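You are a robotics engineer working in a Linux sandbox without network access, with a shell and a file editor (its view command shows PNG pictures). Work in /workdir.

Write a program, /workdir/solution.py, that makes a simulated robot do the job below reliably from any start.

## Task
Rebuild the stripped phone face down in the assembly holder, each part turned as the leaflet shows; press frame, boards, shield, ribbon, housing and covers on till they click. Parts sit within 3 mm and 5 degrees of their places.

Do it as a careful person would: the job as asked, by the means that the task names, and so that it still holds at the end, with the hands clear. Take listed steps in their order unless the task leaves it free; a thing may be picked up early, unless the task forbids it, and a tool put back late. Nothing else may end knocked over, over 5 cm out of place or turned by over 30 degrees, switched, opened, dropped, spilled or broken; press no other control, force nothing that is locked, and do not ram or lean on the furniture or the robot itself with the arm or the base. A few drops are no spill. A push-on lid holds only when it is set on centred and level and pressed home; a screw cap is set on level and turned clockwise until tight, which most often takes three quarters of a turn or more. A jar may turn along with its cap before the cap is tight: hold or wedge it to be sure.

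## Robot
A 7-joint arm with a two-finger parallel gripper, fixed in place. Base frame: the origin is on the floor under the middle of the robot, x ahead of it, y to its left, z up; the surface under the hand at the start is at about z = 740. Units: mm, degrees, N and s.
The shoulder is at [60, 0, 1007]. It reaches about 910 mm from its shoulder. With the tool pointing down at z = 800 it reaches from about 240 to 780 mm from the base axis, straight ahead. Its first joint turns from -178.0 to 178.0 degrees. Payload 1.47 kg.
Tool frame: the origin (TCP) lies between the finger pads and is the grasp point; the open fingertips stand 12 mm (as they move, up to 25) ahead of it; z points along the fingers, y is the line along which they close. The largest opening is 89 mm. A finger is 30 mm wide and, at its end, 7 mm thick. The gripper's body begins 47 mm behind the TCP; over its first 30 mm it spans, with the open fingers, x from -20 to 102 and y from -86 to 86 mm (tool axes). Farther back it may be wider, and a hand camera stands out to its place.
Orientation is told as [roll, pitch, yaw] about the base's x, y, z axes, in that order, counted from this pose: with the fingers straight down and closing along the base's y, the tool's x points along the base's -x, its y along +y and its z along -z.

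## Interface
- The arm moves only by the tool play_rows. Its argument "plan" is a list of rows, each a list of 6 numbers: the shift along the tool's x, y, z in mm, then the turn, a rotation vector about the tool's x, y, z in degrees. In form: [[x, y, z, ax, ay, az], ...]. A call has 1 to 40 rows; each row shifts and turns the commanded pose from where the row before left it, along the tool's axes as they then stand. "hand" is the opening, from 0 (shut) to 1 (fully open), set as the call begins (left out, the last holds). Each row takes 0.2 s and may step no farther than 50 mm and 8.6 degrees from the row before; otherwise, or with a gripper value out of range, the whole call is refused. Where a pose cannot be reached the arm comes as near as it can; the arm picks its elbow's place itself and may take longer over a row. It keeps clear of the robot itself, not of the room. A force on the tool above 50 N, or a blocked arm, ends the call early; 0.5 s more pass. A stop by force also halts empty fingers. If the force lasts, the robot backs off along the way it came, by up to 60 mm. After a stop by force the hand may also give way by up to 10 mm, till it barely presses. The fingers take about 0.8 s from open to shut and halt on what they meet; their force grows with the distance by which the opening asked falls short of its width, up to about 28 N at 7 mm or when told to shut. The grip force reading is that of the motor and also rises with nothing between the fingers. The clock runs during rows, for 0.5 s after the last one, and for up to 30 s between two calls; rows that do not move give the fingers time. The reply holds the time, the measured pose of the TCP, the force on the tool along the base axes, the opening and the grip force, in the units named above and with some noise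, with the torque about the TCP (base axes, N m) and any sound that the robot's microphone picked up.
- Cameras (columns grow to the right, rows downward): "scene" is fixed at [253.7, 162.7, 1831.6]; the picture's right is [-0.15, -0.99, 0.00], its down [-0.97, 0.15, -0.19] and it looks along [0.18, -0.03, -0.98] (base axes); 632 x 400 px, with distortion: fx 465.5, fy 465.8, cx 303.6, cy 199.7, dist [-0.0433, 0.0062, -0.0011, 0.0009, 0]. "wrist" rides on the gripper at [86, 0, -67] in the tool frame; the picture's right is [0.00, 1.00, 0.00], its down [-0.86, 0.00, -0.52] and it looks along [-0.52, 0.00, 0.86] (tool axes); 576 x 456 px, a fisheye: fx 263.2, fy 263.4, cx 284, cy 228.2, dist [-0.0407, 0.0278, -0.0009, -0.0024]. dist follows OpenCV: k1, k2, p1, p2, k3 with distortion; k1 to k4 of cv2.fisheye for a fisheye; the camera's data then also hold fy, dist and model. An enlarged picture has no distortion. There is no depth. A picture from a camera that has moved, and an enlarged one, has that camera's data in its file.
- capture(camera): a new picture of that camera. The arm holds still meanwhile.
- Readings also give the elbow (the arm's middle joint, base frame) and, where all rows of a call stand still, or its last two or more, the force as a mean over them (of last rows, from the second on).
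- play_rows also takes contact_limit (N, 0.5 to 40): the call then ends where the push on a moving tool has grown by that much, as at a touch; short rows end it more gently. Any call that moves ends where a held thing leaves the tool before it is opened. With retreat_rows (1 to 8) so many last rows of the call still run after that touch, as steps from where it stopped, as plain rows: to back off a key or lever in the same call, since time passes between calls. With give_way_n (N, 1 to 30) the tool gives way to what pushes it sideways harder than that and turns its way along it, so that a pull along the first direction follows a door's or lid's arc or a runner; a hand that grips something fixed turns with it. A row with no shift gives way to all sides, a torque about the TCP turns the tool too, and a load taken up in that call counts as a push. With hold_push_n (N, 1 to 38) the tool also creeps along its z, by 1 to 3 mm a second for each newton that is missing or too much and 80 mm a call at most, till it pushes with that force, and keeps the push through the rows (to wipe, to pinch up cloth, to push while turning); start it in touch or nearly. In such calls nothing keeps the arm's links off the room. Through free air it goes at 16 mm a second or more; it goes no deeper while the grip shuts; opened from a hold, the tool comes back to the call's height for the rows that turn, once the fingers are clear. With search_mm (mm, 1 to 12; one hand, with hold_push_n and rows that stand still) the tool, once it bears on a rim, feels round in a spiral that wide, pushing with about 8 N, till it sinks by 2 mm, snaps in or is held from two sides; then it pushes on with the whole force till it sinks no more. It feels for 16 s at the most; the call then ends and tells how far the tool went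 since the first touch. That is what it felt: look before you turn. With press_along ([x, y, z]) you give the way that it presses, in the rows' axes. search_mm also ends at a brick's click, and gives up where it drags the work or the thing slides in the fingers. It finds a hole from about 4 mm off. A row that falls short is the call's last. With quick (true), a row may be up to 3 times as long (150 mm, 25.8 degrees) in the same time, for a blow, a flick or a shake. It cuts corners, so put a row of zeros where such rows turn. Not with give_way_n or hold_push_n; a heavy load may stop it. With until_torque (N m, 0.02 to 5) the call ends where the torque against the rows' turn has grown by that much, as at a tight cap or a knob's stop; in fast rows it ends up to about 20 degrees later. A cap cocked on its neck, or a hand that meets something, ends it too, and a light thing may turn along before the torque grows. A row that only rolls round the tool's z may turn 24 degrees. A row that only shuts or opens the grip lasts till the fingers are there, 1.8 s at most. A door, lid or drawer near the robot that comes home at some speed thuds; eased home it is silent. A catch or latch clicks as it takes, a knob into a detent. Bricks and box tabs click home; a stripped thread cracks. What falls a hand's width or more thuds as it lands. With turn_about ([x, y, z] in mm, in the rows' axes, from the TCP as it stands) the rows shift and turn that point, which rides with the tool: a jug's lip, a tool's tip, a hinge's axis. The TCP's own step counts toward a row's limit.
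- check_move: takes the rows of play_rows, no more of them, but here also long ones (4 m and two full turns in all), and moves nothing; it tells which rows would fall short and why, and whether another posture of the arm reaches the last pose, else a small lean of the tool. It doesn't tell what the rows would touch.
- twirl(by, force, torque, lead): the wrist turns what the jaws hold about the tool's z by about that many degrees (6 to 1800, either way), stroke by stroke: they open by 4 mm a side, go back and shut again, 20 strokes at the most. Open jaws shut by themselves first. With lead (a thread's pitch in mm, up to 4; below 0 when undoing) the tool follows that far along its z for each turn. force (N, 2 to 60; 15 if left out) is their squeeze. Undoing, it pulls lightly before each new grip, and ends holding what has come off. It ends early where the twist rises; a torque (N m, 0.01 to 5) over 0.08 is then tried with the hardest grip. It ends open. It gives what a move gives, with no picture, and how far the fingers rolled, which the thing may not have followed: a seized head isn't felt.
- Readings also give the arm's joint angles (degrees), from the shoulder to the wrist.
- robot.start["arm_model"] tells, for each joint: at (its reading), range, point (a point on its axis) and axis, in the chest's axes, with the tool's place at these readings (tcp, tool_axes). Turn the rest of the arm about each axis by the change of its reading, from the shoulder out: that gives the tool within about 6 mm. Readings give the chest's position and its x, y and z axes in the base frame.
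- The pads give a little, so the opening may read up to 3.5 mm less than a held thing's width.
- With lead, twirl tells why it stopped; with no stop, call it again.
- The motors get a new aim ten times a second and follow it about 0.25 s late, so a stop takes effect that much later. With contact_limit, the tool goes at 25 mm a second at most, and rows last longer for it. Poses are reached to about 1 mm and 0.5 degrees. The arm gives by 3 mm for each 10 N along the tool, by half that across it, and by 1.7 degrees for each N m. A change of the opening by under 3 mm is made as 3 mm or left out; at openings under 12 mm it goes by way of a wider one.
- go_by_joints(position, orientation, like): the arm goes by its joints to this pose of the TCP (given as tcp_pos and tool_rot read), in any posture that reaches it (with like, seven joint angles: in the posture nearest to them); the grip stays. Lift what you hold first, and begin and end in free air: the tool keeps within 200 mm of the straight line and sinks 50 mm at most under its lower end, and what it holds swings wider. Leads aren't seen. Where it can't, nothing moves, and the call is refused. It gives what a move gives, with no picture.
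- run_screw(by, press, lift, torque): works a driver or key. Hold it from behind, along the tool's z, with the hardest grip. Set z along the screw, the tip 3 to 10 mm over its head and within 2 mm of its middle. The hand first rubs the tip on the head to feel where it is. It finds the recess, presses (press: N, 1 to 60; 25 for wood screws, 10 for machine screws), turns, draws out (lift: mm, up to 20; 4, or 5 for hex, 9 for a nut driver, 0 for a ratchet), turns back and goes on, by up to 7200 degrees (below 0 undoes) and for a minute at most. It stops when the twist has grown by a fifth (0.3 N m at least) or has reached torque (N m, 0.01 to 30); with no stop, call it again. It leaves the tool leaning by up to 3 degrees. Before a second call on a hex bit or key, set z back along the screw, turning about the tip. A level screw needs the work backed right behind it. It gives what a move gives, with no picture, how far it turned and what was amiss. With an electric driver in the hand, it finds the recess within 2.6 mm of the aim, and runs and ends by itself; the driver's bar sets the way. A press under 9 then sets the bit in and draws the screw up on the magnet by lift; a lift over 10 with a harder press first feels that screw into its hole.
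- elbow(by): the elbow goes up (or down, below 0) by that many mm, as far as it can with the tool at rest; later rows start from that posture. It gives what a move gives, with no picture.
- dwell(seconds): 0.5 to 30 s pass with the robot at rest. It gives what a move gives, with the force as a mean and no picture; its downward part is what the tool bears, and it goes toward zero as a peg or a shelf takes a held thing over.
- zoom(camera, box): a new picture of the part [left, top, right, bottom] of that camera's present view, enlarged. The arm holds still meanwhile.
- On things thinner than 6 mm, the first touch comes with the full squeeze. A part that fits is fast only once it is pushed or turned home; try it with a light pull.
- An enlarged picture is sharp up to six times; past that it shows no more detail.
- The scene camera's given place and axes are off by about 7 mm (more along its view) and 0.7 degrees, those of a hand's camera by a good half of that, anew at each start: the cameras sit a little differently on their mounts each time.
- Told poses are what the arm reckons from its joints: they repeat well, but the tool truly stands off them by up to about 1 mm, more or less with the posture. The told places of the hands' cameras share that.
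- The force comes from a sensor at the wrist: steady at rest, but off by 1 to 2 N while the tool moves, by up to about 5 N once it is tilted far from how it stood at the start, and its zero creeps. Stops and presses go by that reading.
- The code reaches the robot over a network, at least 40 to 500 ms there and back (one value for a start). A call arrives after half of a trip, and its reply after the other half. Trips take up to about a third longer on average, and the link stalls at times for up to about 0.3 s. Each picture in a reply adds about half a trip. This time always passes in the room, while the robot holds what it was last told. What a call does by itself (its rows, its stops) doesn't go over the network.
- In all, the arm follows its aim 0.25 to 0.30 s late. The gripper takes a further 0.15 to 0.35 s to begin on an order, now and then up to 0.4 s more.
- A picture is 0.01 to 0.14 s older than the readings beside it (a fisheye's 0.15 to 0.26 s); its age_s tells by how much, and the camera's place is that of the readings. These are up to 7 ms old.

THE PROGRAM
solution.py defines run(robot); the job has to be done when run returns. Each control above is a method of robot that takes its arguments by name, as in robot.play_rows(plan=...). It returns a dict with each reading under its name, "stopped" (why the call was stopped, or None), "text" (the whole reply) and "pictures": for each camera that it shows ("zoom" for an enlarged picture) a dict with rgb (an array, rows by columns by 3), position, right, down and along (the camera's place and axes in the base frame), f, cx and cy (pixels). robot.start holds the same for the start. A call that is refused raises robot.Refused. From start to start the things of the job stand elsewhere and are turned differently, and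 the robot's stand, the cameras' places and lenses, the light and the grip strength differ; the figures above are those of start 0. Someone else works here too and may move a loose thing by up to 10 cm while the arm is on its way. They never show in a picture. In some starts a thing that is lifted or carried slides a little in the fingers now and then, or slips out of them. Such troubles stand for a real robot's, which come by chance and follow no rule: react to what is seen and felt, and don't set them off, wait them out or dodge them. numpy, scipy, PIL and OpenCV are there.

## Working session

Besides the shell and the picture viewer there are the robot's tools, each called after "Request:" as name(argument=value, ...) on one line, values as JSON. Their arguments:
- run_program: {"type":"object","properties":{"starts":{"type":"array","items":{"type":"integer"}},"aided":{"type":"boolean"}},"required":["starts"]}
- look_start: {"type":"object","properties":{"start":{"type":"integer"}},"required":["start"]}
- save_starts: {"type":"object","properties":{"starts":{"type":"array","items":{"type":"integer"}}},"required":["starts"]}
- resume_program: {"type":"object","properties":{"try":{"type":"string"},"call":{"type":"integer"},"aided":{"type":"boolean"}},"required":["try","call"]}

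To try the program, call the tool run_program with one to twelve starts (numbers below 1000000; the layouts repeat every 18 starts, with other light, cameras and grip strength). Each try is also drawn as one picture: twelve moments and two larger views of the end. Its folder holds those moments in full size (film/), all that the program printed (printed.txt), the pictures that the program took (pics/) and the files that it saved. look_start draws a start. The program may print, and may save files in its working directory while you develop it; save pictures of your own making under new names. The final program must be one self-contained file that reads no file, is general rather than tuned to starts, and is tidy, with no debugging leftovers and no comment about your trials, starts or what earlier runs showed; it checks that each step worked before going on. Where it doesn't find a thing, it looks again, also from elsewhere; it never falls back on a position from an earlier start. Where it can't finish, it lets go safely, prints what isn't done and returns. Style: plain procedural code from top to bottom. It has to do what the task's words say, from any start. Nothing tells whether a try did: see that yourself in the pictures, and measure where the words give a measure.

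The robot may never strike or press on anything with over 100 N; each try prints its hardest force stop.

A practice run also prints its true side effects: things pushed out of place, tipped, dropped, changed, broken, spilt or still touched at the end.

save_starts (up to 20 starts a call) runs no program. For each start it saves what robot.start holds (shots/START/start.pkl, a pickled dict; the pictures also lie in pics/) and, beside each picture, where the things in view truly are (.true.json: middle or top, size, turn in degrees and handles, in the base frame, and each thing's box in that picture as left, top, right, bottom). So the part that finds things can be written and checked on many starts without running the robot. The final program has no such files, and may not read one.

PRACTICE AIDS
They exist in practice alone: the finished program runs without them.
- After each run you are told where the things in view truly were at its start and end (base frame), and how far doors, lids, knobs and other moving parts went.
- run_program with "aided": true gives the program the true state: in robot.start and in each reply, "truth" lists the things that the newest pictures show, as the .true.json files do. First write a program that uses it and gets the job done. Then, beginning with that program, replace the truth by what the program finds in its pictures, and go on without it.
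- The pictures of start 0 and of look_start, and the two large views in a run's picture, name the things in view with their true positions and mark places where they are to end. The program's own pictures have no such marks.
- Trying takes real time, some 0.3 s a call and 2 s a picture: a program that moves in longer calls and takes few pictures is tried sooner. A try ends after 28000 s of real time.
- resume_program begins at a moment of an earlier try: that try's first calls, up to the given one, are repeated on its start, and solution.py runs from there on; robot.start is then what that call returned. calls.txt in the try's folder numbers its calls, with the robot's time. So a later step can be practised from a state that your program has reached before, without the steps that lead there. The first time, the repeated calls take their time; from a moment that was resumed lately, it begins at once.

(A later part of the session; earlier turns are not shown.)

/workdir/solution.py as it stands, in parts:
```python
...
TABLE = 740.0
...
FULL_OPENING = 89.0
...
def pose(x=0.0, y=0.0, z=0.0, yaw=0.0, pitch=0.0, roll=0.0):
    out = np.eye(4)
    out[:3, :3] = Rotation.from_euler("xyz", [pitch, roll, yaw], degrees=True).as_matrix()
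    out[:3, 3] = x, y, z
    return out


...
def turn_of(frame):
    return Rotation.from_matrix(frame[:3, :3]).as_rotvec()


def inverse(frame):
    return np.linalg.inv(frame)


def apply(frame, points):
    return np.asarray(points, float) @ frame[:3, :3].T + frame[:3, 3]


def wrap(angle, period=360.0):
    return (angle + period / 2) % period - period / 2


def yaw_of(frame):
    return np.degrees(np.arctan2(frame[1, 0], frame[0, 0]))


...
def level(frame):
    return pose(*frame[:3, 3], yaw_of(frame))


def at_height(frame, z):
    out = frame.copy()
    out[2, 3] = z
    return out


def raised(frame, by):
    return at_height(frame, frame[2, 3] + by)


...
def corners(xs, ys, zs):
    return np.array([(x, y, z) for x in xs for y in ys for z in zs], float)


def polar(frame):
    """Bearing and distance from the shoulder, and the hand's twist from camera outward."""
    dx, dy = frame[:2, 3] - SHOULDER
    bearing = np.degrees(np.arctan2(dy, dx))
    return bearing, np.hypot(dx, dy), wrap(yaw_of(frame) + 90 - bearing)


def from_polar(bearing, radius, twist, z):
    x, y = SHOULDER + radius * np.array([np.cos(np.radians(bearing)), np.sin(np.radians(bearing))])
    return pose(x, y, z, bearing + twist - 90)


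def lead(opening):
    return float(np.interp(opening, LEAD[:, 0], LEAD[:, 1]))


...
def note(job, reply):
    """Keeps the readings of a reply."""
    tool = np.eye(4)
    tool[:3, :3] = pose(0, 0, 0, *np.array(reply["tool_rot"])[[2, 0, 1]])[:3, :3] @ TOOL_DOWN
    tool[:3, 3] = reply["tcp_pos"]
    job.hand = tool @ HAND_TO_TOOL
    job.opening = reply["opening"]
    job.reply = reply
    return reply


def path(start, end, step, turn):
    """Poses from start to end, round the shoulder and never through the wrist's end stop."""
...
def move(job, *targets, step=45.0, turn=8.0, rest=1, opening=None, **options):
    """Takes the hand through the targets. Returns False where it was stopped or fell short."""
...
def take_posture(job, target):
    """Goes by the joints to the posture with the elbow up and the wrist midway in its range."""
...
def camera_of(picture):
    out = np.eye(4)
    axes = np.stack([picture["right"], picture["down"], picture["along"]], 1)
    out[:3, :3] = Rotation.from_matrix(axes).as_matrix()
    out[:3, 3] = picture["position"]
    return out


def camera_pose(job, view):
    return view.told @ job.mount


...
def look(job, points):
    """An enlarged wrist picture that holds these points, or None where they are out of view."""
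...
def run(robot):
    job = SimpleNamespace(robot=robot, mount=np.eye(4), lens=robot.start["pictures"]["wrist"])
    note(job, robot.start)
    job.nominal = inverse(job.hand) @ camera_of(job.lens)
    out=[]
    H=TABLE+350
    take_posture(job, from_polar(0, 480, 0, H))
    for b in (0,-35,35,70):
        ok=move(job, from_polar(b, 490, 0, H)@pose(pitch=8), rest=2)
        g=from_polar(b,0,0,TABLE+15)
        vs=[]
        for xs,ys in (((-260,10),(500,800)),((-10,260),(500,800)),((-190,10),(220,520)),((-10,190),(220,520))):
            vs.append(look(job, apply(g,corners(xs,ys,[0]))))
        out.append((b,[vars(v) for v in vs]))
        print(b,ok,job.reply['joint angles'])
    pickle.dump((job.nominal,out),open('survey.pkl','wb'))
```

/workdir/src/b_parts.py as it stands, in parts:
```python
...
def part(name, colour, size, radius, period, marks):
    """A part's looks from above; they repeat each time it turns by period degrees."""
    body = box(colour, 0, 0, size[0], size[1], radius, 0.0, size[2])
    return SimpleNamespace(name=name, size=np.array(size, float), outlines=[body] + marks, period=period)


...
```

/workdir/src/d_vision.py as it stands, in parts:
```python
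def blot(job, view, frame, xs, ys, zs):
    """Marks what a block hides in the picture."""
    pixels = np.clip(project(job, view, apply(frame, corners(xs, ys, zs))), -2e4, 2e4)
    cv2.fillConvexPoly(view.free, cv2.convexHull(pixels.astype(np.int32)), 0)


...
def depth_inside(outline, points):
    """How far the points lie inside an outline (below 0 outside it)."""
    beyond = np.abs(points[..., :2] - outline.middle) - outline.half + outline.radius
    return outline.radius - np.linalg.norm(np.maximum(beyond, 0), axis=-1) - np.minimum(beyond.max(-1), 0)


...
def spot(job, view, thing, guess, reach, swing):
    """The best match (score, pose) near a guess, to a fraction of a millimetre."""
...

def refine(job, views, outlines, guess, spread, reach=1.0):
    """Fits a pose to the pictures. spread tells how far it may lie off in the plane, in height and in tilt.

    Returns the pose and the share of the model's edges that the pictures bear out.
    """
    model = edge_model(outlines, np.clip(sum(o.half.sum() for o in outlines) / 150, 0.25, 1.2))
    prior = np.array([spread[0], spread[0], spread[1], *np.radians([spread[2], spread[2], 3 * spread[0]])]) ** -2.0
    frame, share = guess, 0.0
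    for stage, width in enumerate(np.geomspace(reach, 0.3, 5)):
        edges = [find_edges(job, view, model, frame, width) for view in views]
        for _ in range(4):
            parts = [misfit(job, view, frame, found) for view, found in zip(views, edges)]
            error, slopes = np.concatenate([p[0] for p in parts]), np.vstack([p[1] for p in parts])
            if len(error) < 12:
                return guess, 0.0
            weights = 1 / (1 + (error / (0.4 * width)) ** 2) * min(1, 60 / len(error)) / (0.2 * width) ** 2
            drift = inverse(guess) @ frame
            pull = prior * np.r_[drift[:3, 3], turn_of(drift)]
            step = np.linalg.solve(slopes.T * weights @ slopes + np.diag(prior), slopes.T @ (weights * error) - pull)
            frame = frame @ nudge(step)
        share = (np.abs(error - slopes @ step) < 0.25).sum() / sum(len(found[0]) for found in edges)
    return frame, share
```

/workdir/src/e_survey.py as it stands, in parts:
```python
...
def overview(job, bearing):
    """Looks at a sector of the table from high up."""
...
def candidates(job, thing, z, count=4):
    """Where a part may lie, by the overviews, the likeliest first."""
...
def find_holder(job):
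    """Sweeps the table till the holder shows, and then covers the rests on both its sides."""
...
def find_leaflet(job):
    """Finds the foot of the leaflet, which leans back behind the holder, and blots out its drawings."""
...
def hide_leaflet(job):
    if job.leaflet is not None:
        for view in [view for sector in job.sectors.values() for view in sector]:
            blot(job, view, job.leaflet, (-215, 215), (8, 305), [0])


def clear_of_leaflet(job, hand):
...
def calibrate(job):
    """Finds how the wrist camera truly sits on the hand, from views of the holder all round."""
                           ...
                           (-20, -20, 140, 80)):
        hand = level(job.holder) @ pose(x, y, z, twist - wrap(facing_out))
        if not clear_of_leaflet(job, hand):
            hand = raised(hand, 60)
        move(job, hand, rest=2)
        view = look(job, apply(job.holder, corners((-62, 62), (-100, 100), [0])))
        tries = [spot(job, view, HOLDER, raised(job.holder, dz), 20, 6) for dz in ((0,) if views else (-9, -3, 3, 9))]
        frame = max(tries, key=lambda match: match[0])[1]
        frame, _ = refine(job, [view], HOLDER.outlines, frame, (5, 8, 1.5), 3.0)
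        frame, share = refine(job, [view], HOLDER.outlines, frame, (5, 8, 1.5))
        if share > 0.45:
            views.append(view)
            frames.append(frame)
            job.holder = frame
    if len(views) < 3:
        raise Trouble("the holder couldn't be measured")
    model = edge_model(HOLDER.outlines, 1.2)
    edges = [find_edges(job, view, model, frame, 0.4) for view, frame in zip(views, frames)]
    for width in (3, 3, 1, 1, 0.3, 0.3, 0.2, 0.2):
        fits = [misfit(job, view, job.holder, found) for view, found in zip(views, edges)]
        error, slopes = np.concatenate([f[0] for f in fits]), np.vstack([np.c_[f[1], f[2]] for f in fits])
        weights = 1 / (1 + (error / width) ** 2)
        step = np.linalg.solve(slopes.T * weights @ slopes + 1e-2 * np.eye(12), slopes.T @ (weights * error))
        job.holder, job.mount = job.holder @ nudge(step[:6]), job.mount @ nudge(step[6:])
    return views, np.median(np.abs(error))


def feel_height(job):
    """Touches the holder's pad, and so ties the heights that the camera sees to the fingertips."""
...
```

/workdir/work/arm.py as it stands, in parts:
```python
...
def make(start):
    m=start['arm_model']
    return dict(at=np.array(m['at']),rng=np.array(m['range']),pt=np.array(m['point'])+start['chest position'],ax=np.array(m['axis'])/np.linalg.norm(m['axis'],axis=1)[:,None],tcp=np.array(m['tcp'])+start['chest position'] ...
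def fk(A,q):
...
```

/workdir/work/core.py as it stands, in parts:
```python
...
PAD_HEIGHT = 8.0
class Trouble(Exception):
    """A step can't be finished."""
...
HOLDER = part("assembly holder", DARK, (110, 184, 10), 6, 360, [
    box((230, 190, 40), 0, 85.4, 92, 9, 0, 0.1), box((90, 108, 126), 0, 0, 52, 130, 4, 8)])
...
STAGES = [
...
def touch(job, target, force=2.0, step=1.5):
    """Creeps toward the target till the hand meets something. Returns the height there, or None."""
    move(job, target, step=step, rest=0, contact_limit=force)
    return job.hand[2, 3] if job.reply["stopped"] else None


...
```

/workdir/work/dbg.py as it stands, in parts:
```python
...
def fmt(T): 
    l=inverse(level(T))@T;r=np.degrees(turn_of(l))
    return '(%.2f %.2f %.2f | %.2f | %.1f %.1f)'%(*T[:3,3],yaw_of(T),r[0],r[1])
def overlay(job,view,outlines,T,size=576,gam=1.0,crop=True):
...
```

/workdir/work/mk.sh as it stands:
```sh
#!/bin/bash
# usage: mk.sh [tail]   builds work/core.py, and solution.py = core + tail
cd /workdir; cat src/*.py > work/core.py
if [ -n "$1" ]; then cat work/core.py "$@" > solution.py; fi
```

```bash
cd /workdir && python3 - <<'E'
s=open('src/d_vision.py').read()
s=s.replace('''    """Fits a pose to the pictures. spread tells how far it may lie off in the plane, in height and in tilt.
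''','''    """Fits a pose to the pictures. spread tells how far off it may be: sideways, in height, tilt and yaw.
''')
s=s.replace("np.array([spread[0], spread[0], spread[1], *np.radians([spread[2], spread[2], 3 * spread[0]])]) ** -2.0","np.r_[spread[0], spread[0], spread[1], np.radians([spread[2], spread[2], spread[3]])] ** -2.0")
s=s.replace("def refine(job, views, outlines, guess, spread, reach=1.0):","def refine(job, views, outlines, guess, spread, reach=0.8):")
s=s.replace("for stage, width in enumerate(np.geomspace(reach, 0.3, 5)):","for width in np.geomspace(reach, 0.3, 5):")
s=s.replace("parts = [misfit","fits = [misfit").replace("[p[0] for p in parts]","[fit[0] for fit in fits]").replace("[p[1] for p in parts]","[fit[1] for fit in fits]")
open('src/d_vision.py','w').write(s)
s=open('src/e_survey.py').read()
s=s.replace("(5, 8, 1.5)","(5, 8, 1.5, 3)")
s+='''

def covers(thing, frame, point, margin=0.0):
    """Whether a part that lies at this pose comes within margin of the point, seen from above."""
    return depth_inside(thing.outlines[0], apply(inverse(level(frame)), point)) > -margin


def list_guesses(job, things):
    """Lists where these parts may lie. A match that is just a detail of a larger thing counts less."""
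    for thing in sorted(things, key=lambda item: -item.size[0] * item.size[1]):
        larger = [(HOLDER, job.holder)] + [
            (stage.part, job.guesses[stage.part.name][0]) for stage in STAGES
            if job.guesses.get(stage.part.name) and np.prod(stage.part.size[:2]) > np.prod(thing.size[:2])]
        matches = [(score * (0.6 if any(covers(*other, frame[:3, 3]) for other in larger) else 1.0), frame)
                   for score, frame in candidates(job, thing, TABLE + 16, 6)]
        matches.sort(key=lambda match: -match[0])
        job.guesses[thing.name] = [frame for score, frame in matches[:4] if score > 0.5 * matches[0][0]]
        job.log("guesses", thing.name, [(round(float(s), 2), *f[:2, 3].round().tolist(), round(yaw_of(f))) for s, f in matches[:3]])


def survey(job):
    take_posture(job, from_polar(0, 480, 0, TABLE + 330))
    find_holder(job)
    find_leaflet(job)
    job.log("calibrated", calibrate(job)[1], feel_height(job), job.mount, job.holder)
    job.log("leaflet", find_leaflet(job), job.leaflet)
    hide_leaflet(job)
    list_guesses(job, [stage.part for stage in STAGES])
'''
open('src/e_survey.py','w').write(s)
E
cat > src/f_handle.py <<'E'


# ---------------------------------------------------------------- getting about

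def reachable(job, hand):
    _, radius, twist = polar(hand)
    return 235 < radius < 716 and abs(twist) < 150 and clear_of_leaflet(job, hand)


def travel(job, target, **options):
    """Goes to the target by way of a height that clears the holder's pins, and round the leaflet."""
    height = max(TABLE + 72, min(job.aim[2, 3], target[2, 3]))
    start, end = (at_height(frame, max(frame[2, 3], height)) for frame in (job.aim, target))
    stops = [start, end]
    middle = (np.array(polar(start)) + polar(end)) / 2
    for inward in (40, 80, 120, 160):
        if all(clear_of_leaflet(job, frame) for a, b in zip(stops, stops[1:]) for frame in path(a, b, 20, 8)[1:-1]):
            break
        stops = [start, from_polar(middle[0], max(middle[1] - inward, 260), middle[2], height), end]
    stops = stops[start[2, 3] == job.aim[2, 3]:] + [target] * int(end[2, 3] != target[2, 3])
    return move(job, *stops, **options)


def settle(job, target, tolerance=0.15):
    """Comes down onto a pose, afresh till the readings lie on it; the arm skips moves under a millimetre."""
    aim = target.copy()
    for _ in range(6):
        if not move(job, raised(aim, 3), aim, step=10):
            return False
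        error = target[:3, 3] - job.hand[:3, 3]
        job.log("settle", error, wrap(yaw_of(target) - yaw_of(job.hand)))
        if np.linalg.norm(error[:2]) < tolerance and abs(error[2]) < 2 * tolerance:
            break
        aim[:3, 3] += 0.8 * error
    return True


def grips(job, stage, frame):
    """The poses (in the part's frame, at the fingertips) by which the hand can take a part, best first."""
    thing = stage.part
    turns = np.arange(0, 360, max(thing.period, 30))
    options = []
    for shift in stage.shifts:
        for turn in turns:
            grip = pose(yaw=turn) @ pose(0, shift, -stage.depth)
            hand = level(frame) @ grip @ pose(z=lead(thing.size[0]))
            if reachable(job, hand):
                options.append((abs(shift) * 10 + abs(polar(hand)[2]), turn, shift))
    return [(turn, shift) for _, turn, shift in sorted(options)]


# ---------------------------------------------------------------- looking at a part

def look_at(job, thing, frame, margin):
    half = thing.size[:2] / 2 + margin
    return look(job, apply(frame, corners((-half[0], half[0]), (-half[1], half[1]), [0])))


def crossing(job, views, frames):
    """The point nearest to the lines of sight from the cameras through these poses."""
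    normal, right = np.zeros((3, 3)), np.zeros(3)
    for view, frame in zip(views, frames):
        ray = frame[:3, 3] - camera_pose(job, view)[:3, 3]
        across = np.eye(3) - np.outer(ray, ray) / (ray @ ray)
        normal, right = normal + across, right + across @ frame[:3, 3]
    return np.linalg.solve(normal, right)


def viewpoint(job, frame, height, twists):
    """A pose of the hand over a thing from which the camera sees it, at the first twist that will do."""
    bearing, radius, _ = polar(frame)
    for higher in (0, 40, 80):
        for twist in twists:
            hand = from_polar(bearing, np.clip(radius, 245, 705), twist, frame[2, 3] + height + higher)
            if reachable(job, hand):
                return hand
    return None


def sight(job, stage, guess, reach, swing):
    """Measures a part near a guess, from two sides. Returns its pose, or None where it isn't there."""
    thing = stage.part
    twist = wrap(polar(guess)[2], max(thing.period, 30))
    twist = np.clip(twist, -80, 80)
    side = -1 if twist > 0 else 1
    views, frames = [], []
    for height, twists in ((65, twist + side * np.array([70, -70, 110])), (50, twist + side * np.array([0, -30, -60]))):
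        hand = viewpoint(job, at_height(guess, max(guess[2, 3], TABLE + 16)), height, twists)
        if hand is None:
            return None
        travel(job, hand, opening=FULL_OPENING, rest=2)
        view = look_at(job, thing, guess, reach)
        if view is None:
            return None
        score, guess = spot(job, view, thing, level(guess), reach, swing)
        job.log("spot", thing.name, score, guess)
        if score < 0.12:
            return None
        views.append(view)
        frames.append(guess)
        reach, swing = min(reach, 14), min(swing, 10)
    guess[:3, 3] = crossing(job, views, frames)
    frames = [spot(job, view, thing, guess, 1.8, 3)[1] for view in views]
    guess = frames[1]
    guess[:3, 3] = crossing(job, views, frames)
    frame, share = refine(job, views, thing.outlines, guess, (3, 3, 5, 5))
    job.log("sight", thing.name, share, frame, views=views, frame=frame, thing=thing)
    return frame if share > 0.5 else None


def locate(job, stage):
    """Finds a part where it was last seen, or else looks over the table anew."""
    name = stage.part.name
    for attempt in range(3):
        for guess in job.guesses[name]:
            frame = sight(job, stage, guess, 22, 25)
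            if frame is not None:
                job.guesses[name] = [frame]
                return frame
        if attempt < 2:
            bearings = sorted(job.sectors)
            job.sectors = {}
            for bearing in bearings:
                overview(job, bearing + (12, -20)[attempt])
            hide_leaflet(job)
            list_guesses(job, [stage.part])
    raise Trouble(f"the {name} wasn't found")


def see_held(job, stage, held):
    """Measures how a part sits in the hand. Returns its pose in the hand's frame, or None."""
    thing = stage.part
    guess = job.hand @ held
    view = look_at(job, thing, guess, 6)
    score, frame = spot(job, view, thing, guess, 4, 2)
    guess[:3, 3] = frame[:3, 3]
    frame, share = refine(job, [view], thing.outlines, guess, (3, 0.15, 1.5, 0.5))
    job.log("held", thing.name, score, share, inverse(job.hand) @ frame, views=[view], frame=frame, thing=thing)
    return inverse(job.hand) @ frame if share > 0.45 else None


def see_base(job, stage, held):
    """Measures anew the thing by which a part is aligned. Returns the part's seat."""
    base, frame = stage.on, job.placed.get(stage.on.name, job.holder)
    seat = seat_of(job, stage)
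    view = look_at(job, stage.part, seat, 22 if base is not HOLDER else 30)
    later = list(job.placed)[list(job.placed).index(base.name) + 1:] if base is not HOLDER else list(job.placed)
    hiding = [(other.part, job.placed[other.part.name]) for other in STAGES if other.part.name in later]
    for thing, place in hiding + [(stage.part, job.hand @ held)]:
        half = thing.size[:2] / 2 + 0.9
        blot(job, view, place, (-half[0], half[0]), (-half[1], half[1]), (-thing.size[2], 0.3))
    fitted, share = refine(job, [view], base.outlines, frame, (0.5, 0.25, 0.05, 0.05))
    moved = fitted @ inverse(frame) @ seat
    job.log("base", base.name, share, inverse(seat) @ moved, views=[view], frame=fitted, thing=base)
    return moved if share > 0.4 else seat


def seat_of(job, stage):
    """Where a part belongs, by the pose of the thing that it is aligned on."""
    if stage.on is HOLDER:
        return job.holder @ pose(z=PAD_HEIGHT) @ pose(*stage.seat)
    base = next(other for other in STAGES if other.part is stage.on)
    return job.placed[stage.on.name] @ inverse(pose(*base.seat)) @ pose(*stage.seat)


# ---------------------------------------------------------------- handling a part

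def set_opening(job, opening):
    return move(job, rest=5, opening=opening)


def pick(job, stage, frame):
    """Takes a part by its sides. Returns its pose in the hand's frame, or None."""
    thing, width = stage.part, stage.part.size[0]
    options = grips(job, stage, frame)
    if not options:
        raise Trouble(f"the {thing.name} is out of reach")
    turn, shift = options[0]
    frame = level(frame) @ pose(yaw=turn)
    hand = frame @ pose(0, shift, lead(width - 1) - stage.depth)
    travel(job, raised(hand, stage.depth + 8), opening=width + 7)
    if not settle(job, hand, 0.3):
        return None
    set_opening(job, max(width - 12, 0))
    held = pose(0, -shift, frame[2, 3] - job.hand[2, 3])
    job.log("gripped", job.opening, job.reply["finger_force"], job.reply["ft_force"], held)
    if not width - 4.5 < job.opening < width + 2.5:
        return None
    see_held(job, stage, held)
    move(job, raised(job.aim, 8), step=4, rest=0)
    return held


def place(job, stage, held):
    """Sets the held part onto its seat and lets go. Returns whether it got there."""
    thing = stage.part
    seat = level(seat_of(job, stage))
    over = seat @ inverse(level(held))
    travel(job, over @ pose(0, 0 if stage.on is HOLDER else -14, 20), step=35, rest=2)
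    held = see_held(job, stage, held)
    if held is None:
        return False
    seat = level(see_base(job, stage, held))
    over = seat @ inverse(level(held))
    entry = 12 if stage.on is HOLDER else 2.8
    move(job, raised(over, entry + 8))
    settle(job, raised(over, entry))
    below = -0.6 if stage.lift == 0 else stage.lift
    touch(job, raised(job.aim, below - (job.hand[2, 3] - over[2, 3])), 2.0, 1.5)
    job.log("down", job.reply["stopped"], inverse(over) @ job.hand, job.reply["ft_force"])
    see_held(job, stage, held)
    set_opening(job, thing.size[0] + 3.5)
    move(job, raised(job.aim, 18), step=6, rest=0)
    return True


def press(job, stage, frame):
    """Pushes a part home with the shut fingers."""
    for x, y in stage.press:
        hand = level(frame) @ pose(x, y, lead(0))
        travel(job, raised(hand, 20), opening=0, rest=3)
        move(job, raised(hand, 6))
        job.log("touch", touch(job, raised(hand, -5)), hand[2, 3])
        for force in (8, 8, 8, 8):
            touch(job, raised(job.aim, -12), force, 1.0)
            job.log("press", job.hand[2, 3] - hand[2, 3], job.reply["ft_force"], job.reply["text"].split("chest axes")[1].split("\n")[1:])
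            if "click" in job.reply["text"]:
                break
        move(job, raised(hand, 20), step=10)


def mount(job, stage):
    name = stage.part.name
    frame = locate(job, stage)
    held = pick(job, stage, frame)
    if held is None or not place(job, stage, held):
        raise Trouble("lost " + name)
    seat = seat_of(job, stage)
    frame = sight(job, stage, seat, 6, 6)
    if frame is None:
        raise Trouble("not seen " + name)
    job.log("placed", name, inverse(seat) @ frame)
    if stage.press:
        press(job, stage, frame)
        frame = sight(job, stage, seat, 6, 6)
        job.log("pressed", name, inverse(seat) @ frame)
    job.placed[name] = frame
E
cat > src/g_run.py <<'E'


# ---------------------------------------------------------------- the job

def begin(robot):
    job = SimpleNamespace(robot=robot, fisheye=robot.start["pictures"]["wrist"], mount=np.eye(4), sectors={},
                          guesses={}, placed={}, leaflet=None, log=LOG)
    note(job, robot.start)
    job.nominal = inverse(job.hand) @ camera_of(job.fisheye)
    return job
E
cat > work/t_log.py <<'E'


import pickle, os, traceback, copy
np.set_printoptions(precision=2, suppress=True, linewidth=200)
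_L = dict(job=None, n=0, calls=0, lines=[])
def _fmt(a):
    if isinstance(a, np.ndarray) and a.shape == (4, 4):
        r = np.degrees(turn_of(inverse(level(a)) @ a))
        return '(%.2f %.2f %.2f | %.2f | %.1f %.1f)' % (*a[:3, 3], yaw_of(a), r[0], r[1])
    if isinstance(a, (float, np.floating)): return '%.2f' % a
    return str(a)
def LOG(*a, views=None, frame=None, thing=None):
    job = _L['job']; tag = ''
    if views is not None:
        _L['n'] += 1; tag = ' #%d' % _L['n']
        pickle.dump(dict(views=[vars(v) for v in views], frame=frame, thing=thing.name, mount=job.mount, what=a[0]), open('v%03d.pkl' % _L['n'], 'wb'))
    with open('log.txt', 'a') as f: f.write('%4d %5.0f ' % (_L['calls'], job.reply['t']) + ' '.join(_fmt(x) for x in a) + tag + '\n')
class Spy:
    def __init__(s, r): s.r = r; s.start = r.start; s.Refused = r.Refused
    def __getattr__(s, n):
        def f(**k):
            out = getattr(s.r, n)(**k); _L['calls'] += 1
            if 'tcp_pos' in out:
                job = _L['job']
                with open('moves.pkl', 'ab') as fh: pickle.dump((_L['calls'], n, k, getattr(job, 'aim', None), {a: b for a, b in out.items() if a not in ('pictures', 'truth')}), fh)
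                extra = [l for l in out['text'].split('\n') if ':' not in l or l.split(':')[0] not in ('t', 'tcp_pos', 'tool_rot', 'ft_force', 'wrist_torque', 'opening', 'finger_force', 'joint angles', 'elbow', 'chest position', 'chest axes', "joints allow a turn about the tool's z of")]
                extra = [l for l in extra if l and 'changed by as much as was asked' not in l and 'mean' not in l]
                if extra: LOG('TEXT', extra)
            return out
        return f
def snapshot(job, name):
    d = {k: v for k, v in vars(job).items() if k not in ('robot', 'log', 'reply')}
    if name != 'survey': d['sectors'] = {b: [] for b in d['sectors']}
    pickle.dump(d, open('job_%s.pkl' % name.replace(' ', '_'), 'wb'))
    LOG('SNAP', name)
E
cat > work/t_first.py <<'E'
def run(robot):
    job = _L['job'] = begin(Spy(robot))
    try:
        survey(job); snapshot(job, 'survey')
        for stage in STAGES:
            mount(job, stage); snapshot(job, stage.part.name)
    except Exception:
        LOG(traceback.format_exc()[-600:])
E
work/mk.sh work/t_log.py work/t_first.py; python3 -m pyflakes solution.py 2>&1 | head; python3 -c "import solution"
```

```text
python3.13: No module named pyflakes
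```

```bash
cd /workdir && ls && ls runs | tail -20 && wc -l src/*.py work/t_*.py && cat src/a_head.py src/b_parts.py
```

```text
pics
runs
shots
solution.py
src
start0
work
002_start0
003_start0
004_start0
005_start0
006_start0
006_start1
007_start0
008_start0
009_start18
009_start19
009_start20
009_start21
009_start22
009_start23
010_start21
   25 src/a_head.py
   95 src/b_parts.py
  197 src/c_geo.py
  249 src/d_vision.py
  160 src/e_survey.py
  247 src/f_handle.py
   10 src/g_run.py
    8 work/t_first.py
   35 work/t_log.py
   18 work/t_survey.py
 1044 total
"""Rebuilds the stripped phone in the assembly holder, part by part, as the leaflet shows.

Poses are 4 x 4 matrices in the base frame (mm, degrees). A part's frame lies in the middle of its
top face, with y toward the phone's top end. The hand's frame lies at the TCP, with x along the
line on which the fingers close, y toward the wrist camera and z up.
"""
from types import SimpleNamespace

import cv2
import numpy as np
from scipy.spatial.transform import Rotation

TABLE = 740.0
SHOULDER = np.array([60.0, 0.0])
TOOL_DOWN = np.diag([-1.0, 1.0, -1.0])
HAND_TO_TOOL = np.array([[0, 1, 0, 0], [1, 0, 0, 0], [0, 0, -1, 0], [0, 0, 0, 1.0]])
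FULL_OPENING = 89.0
# How far the fingertips stand ahead of the TCP at each opening.
LEAD = np.array([(0, 24.6), (5.6, 25.0), (11.9, 25.4), (19.9, 25.55), (30.4, 25.1), (45.5, 23.8),
                 (60.9, 21.5), (72.8, 18.5), (89.2, 12.6)])
PAD_HEIGHT = 8.0


class Trouble(Exception):
    """A step can't be finished."""


# ---------------------------------------------------------------- the parts

BLACK, DARK, GREY, SILVER = (28, 29, 31), (58, 60, 64), (102, 106, 112), (200, 203, 204)
GOLD, ORANGE, TEAL, BLUE = (210, 170, 85), (225, 130, 45), (50, 150, 178), (38, 58, 140)


def box(colour, x, y, width, length, radius=0.0, z=0.0, wall=0.0):
    """A rounded outline at height z, with a wall down from it outside (> 0) or inside (< 0)."""
    return SimpleNamespace(colour=colour, middle=np.array([x, y], float), radius=radius, z=z, wall=wall,
                           half=np.array([width, length]) / 2)


def disc(colour, x, y, diameter, z=0.0):
    return box(colour, x, y, diameter, diameter, diameter / 2, z)


def lens(y, ring, glass, pupil):
    return [disc(GREY, 0, y, ring, 0.1), disc(BLACK, 0, y, glass, 0.15), disc(BLUE, 0, y, pupil, 0.2)]


def part(name, colour, size, radius, period, marks):
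    """A part's looks from above; they repeat each time it turns by period degrees."""
    body = box(colour, 0, 0, size[0], size[1], radius, 0.0, size[2])
    return SimpleNamespace(name=name, size=np.array(size, float), outlines=[body] + marks, period=period)


HOLDER = part("assembly holder", DARK, (110, 184, 10), 6, 360, [
    box((230, 190, 40), 0, 85.4, 92, 9, 0, 0.1), box((90, 108, 126), 0, 0, 52, 130, 4, 8)])
SCREEN = part("screen", DARK, (66, 142, 1.6), 8, 360, [
    box(GOLD, 0, -3, 60, 126, 3, 0.2), box(DARK, 0, -56, 30, 24, 1, 0.2), box(GOLD, 0, -56, 14, 6, 0, 0.3),
    disc(BLUE, -2, 64, 6, 0.2)])
POCKETS = [(-22, 59, 14.8, 14.8), (-22, 41, 11.8, 11.8), (-2, 62, 8.8, 8.8), (18, 62, 16.8, 8.8),
           (-20.5, -61.5, 17.8, 11.8), (-6, -60.5, 7.8, 14.8)]
FRAME = part("frame", DARK, (66, 142, 4.3), 8, 360, [
    box(SILVER, 0, 0, 63, 139, 6.5, 0, -1), box(SILVER, 0, -9, 56.8, 66.8, 0.5, -1, -2),
    box(SILVER, 9, 40.5, 42.7, 27.7, 1.2, -1), box(SILVER, 15, -57.5, 30.7, 21.7, 1.2, -1),
    disc(DARK, -24, -49.2, 9.75, -1)] + [box(DARK, *pocket, 0.5, -1) for pocket in POCKETS])
LARGE_BOARD = part("large board", TEAL, (42, 27, 1.2), 1, 360, [
    disc(GOLD, -17, 9.5, 4.6), disc(GOLD, 17, 9.5, 4.6), box(DARK, -4, -2, 14, 11, 0, 1.0, 1.0),
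    box(DARK, 11.5, 2, 7, 6, 0, 0.75), box(SILVER, 13, -9.5, 9, 4, 0, 0.55)])
SMALL_BOARD = part("small board", TEAL, (30, 21, 1.2), 1, 360, [
    disc(GOLD, -11, 6.5, 4.6), disc(GOLD, 11, -6.5, 4.6), box(SILVER, 7, 7.5, 9, 4, 0, 0.55),
    box(SILVER, -4.4, -7, 8.4, 6.8, 0, 2.7)])
GOLD_CAMERA = part("gold camera", GOLD, (11, 11, 5.6), 0.5, 90, lens(0, 7.7, 5.8, 2.6))
LARGE_CAMERA = part("large camera", DARK, (14, 14, 5.8), 0.5, 90, lens(0, 11.2, 8.56, 3.75))
EAR_SPEAKER = part("ear speaker", (170, 50, 47), (16, 8, 4.6), 0.5, 180, [box(DARK, 0, 0, 11, 3, 1.5, 0.2)])
SELFIE_CAMERA = part("selfie camera", BLUE, (8, 8, 5), 0.5, 90, [box(GOLD, 0, 0, 4.5, 4.5, 0, 0.2)])
JACK = part("headphone jack", (205, 175, 40), (7, 14, 5.3), 0.5, 180, [
    box((130, 95, 30), x, y, 1.65, 1.65, 0, 0.1) for x in (-2.42, 2.42) for y in (-4, 0, 4)])
LOUDSPEAKER = part("loudspeaker", DARK, (17, 11, 5), 0.5, 180, [
    box(SILVER, 0, 0, 13.1, 7.6, 2.2, 0.2), box(DARK, 0, 0, 9, 4, 1.7, 0.2)])
MOTOR = part("vibration motor", SILVER, (9, 9, 4.4), 4.5, 1, [disc((60, 165, 90), 0, 0, 6, 0.2)])
BATTERY = part("battery", SILVER, (56, 66, 4.9), 1.5, 360, [
    box(DARK, 0, 28, 55, 9, 1, 0.1), box(ORANGE, -16, 29.2, 12, 6.5, 0, 0.2)])
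SHIELD = part("shield", SILVER, (19, 16, 2.9), 1, 180, [
    disc(DARK, x, y, 0.85) for x in (-6, 0, 6) for y in (-4.5, 4.5)])
RIBBON = part("ribbon", SILVER, (10, 87, 1.2), 1.2, 180, [box(ORANGE, 0, 0, 10, 75)])
HOUSING = part("housing", DARK, (66, 142, 1.2), 8, 360, [
    box(None, -22, 50, 15, 33, 2.5), box(None, 0, -9.5, 60, 70, 2.5), box(DARK, 12, 48, 26.8, 22.8, 2, 0.1),
    box(DARK, 12, 48, 20.3, 16.3, 1, 0.1), box(GREY, 0, -58, 40, 9, 2, 0.1)])
BACK_PLATE = part("back plate", (97, 131, 162), (66, 142, 1), 8, 360, [box(None, -22, 50, 15, 33, 2.4, 0, -1)])
LENS_COVER = part("lens cover", BLACK, (19, 37, 2.2), 4, 180, lens(9, 11.24, 8.56, 3.75) + lens(-9, 11.24, 8.56, 3.75))


def stage(thing, on, x, y, top, depth, lift=0.0, shifts=(0,), press=()):
    """A part's place: on what it is aligned, where its top lies over the holder's pad, and how it is handled.

    The fingertips reach depth below its top, shifted along it to miss the holder's guide pins,
    and let go lift above its seat to clear its neighbours. press lists where it is pushed home.
    """
    return SimpleNamespace(part=thing, on=on, seat=(x, y, top), depth=depth, lift=lift, shifts=shifts, press=press)


DECK = 4.8
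STAGES = [
    stage(SCREEN, HOLDER, 0, 0, 1.6, 4.0, shifts=(0, -48, 48)),
    stage(FRAME, HOLDER, 0, 0, DECK + 1, 3.6, shifts=(0, -48, 48), press=[(0, 0)]),
    stage(LARGE_BOARD, FRAME, 9, 40.5, DECK + 1.2, 1.5, 1.6, (6.5,), [(-2, 0)]),
    stage(SMALL_BOARD, FRAME, 15, -57.5, DECK + 1.2, 1.5, 1.6, (0,), [(0, 0)]),
    stage(GOLD_CAMERA, FRAME, -22, 41, DECK + 3.6, 2.1, 1.0, (6,)),
    stage(LARGE_CAMERA, FRAME, -22, 59, DECK + 3.8, 2.3, 1.0, (-4.5,)),
    stage(EAR_SPEAKER, FRAME, 18, 62, DECK + 2.6, 1.6, 1.4, (-7,)),
    stage(SELFIE_CAMERA, FRAME, -2, 62, DECK + 3.0, 1.8, 1.4, (-7,)),
    stage(MOTOR, FRAME, -24, -49.2, DECK + 2.6, 2.2, 0.9),
    stage(LOUDSPEAKER, FRAME, -20.5, -61.5, DECK + 3.0, 1.6, 1.4, (6.5,)),
    stage(JACK, FRAME, -6, -60.5, DECK + 3.3, 1.5, 1.5, (5.5,)),
    stage(BATTERY, FRAME, 0, -9, DECK + 2.9, 2.6, 1.0, (5,)),
    stage(SHIELD, LARGE_BOARD, 5, 38.5, DECK + 4.1, 2.0, 0.4, (2.5,), [(0, 0)]),
    stage(RIBBON, FRAME, 22, -9.5, DECK + 4.1, 1.4, 0.4, (4,), [(0, 36), (0, -36)]),
    stage(HOUSING, HOLDER, 0, 0, DECK + 5, 3.2, shifts=(0, -48, 48), press=[(0, 45), (0, -55)]),
    stage(BACK_PLATE, HOLDER, 0, 0, DECK + 6, 1.8, 1.0, (0, -48, 48), [(0, 0)]),
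    stage(LENS_COVER, BACK_PLATE, -22, 50, DECK + 8.2, 1.9, 0.0, (0,), [(0, 0)]),
]
```

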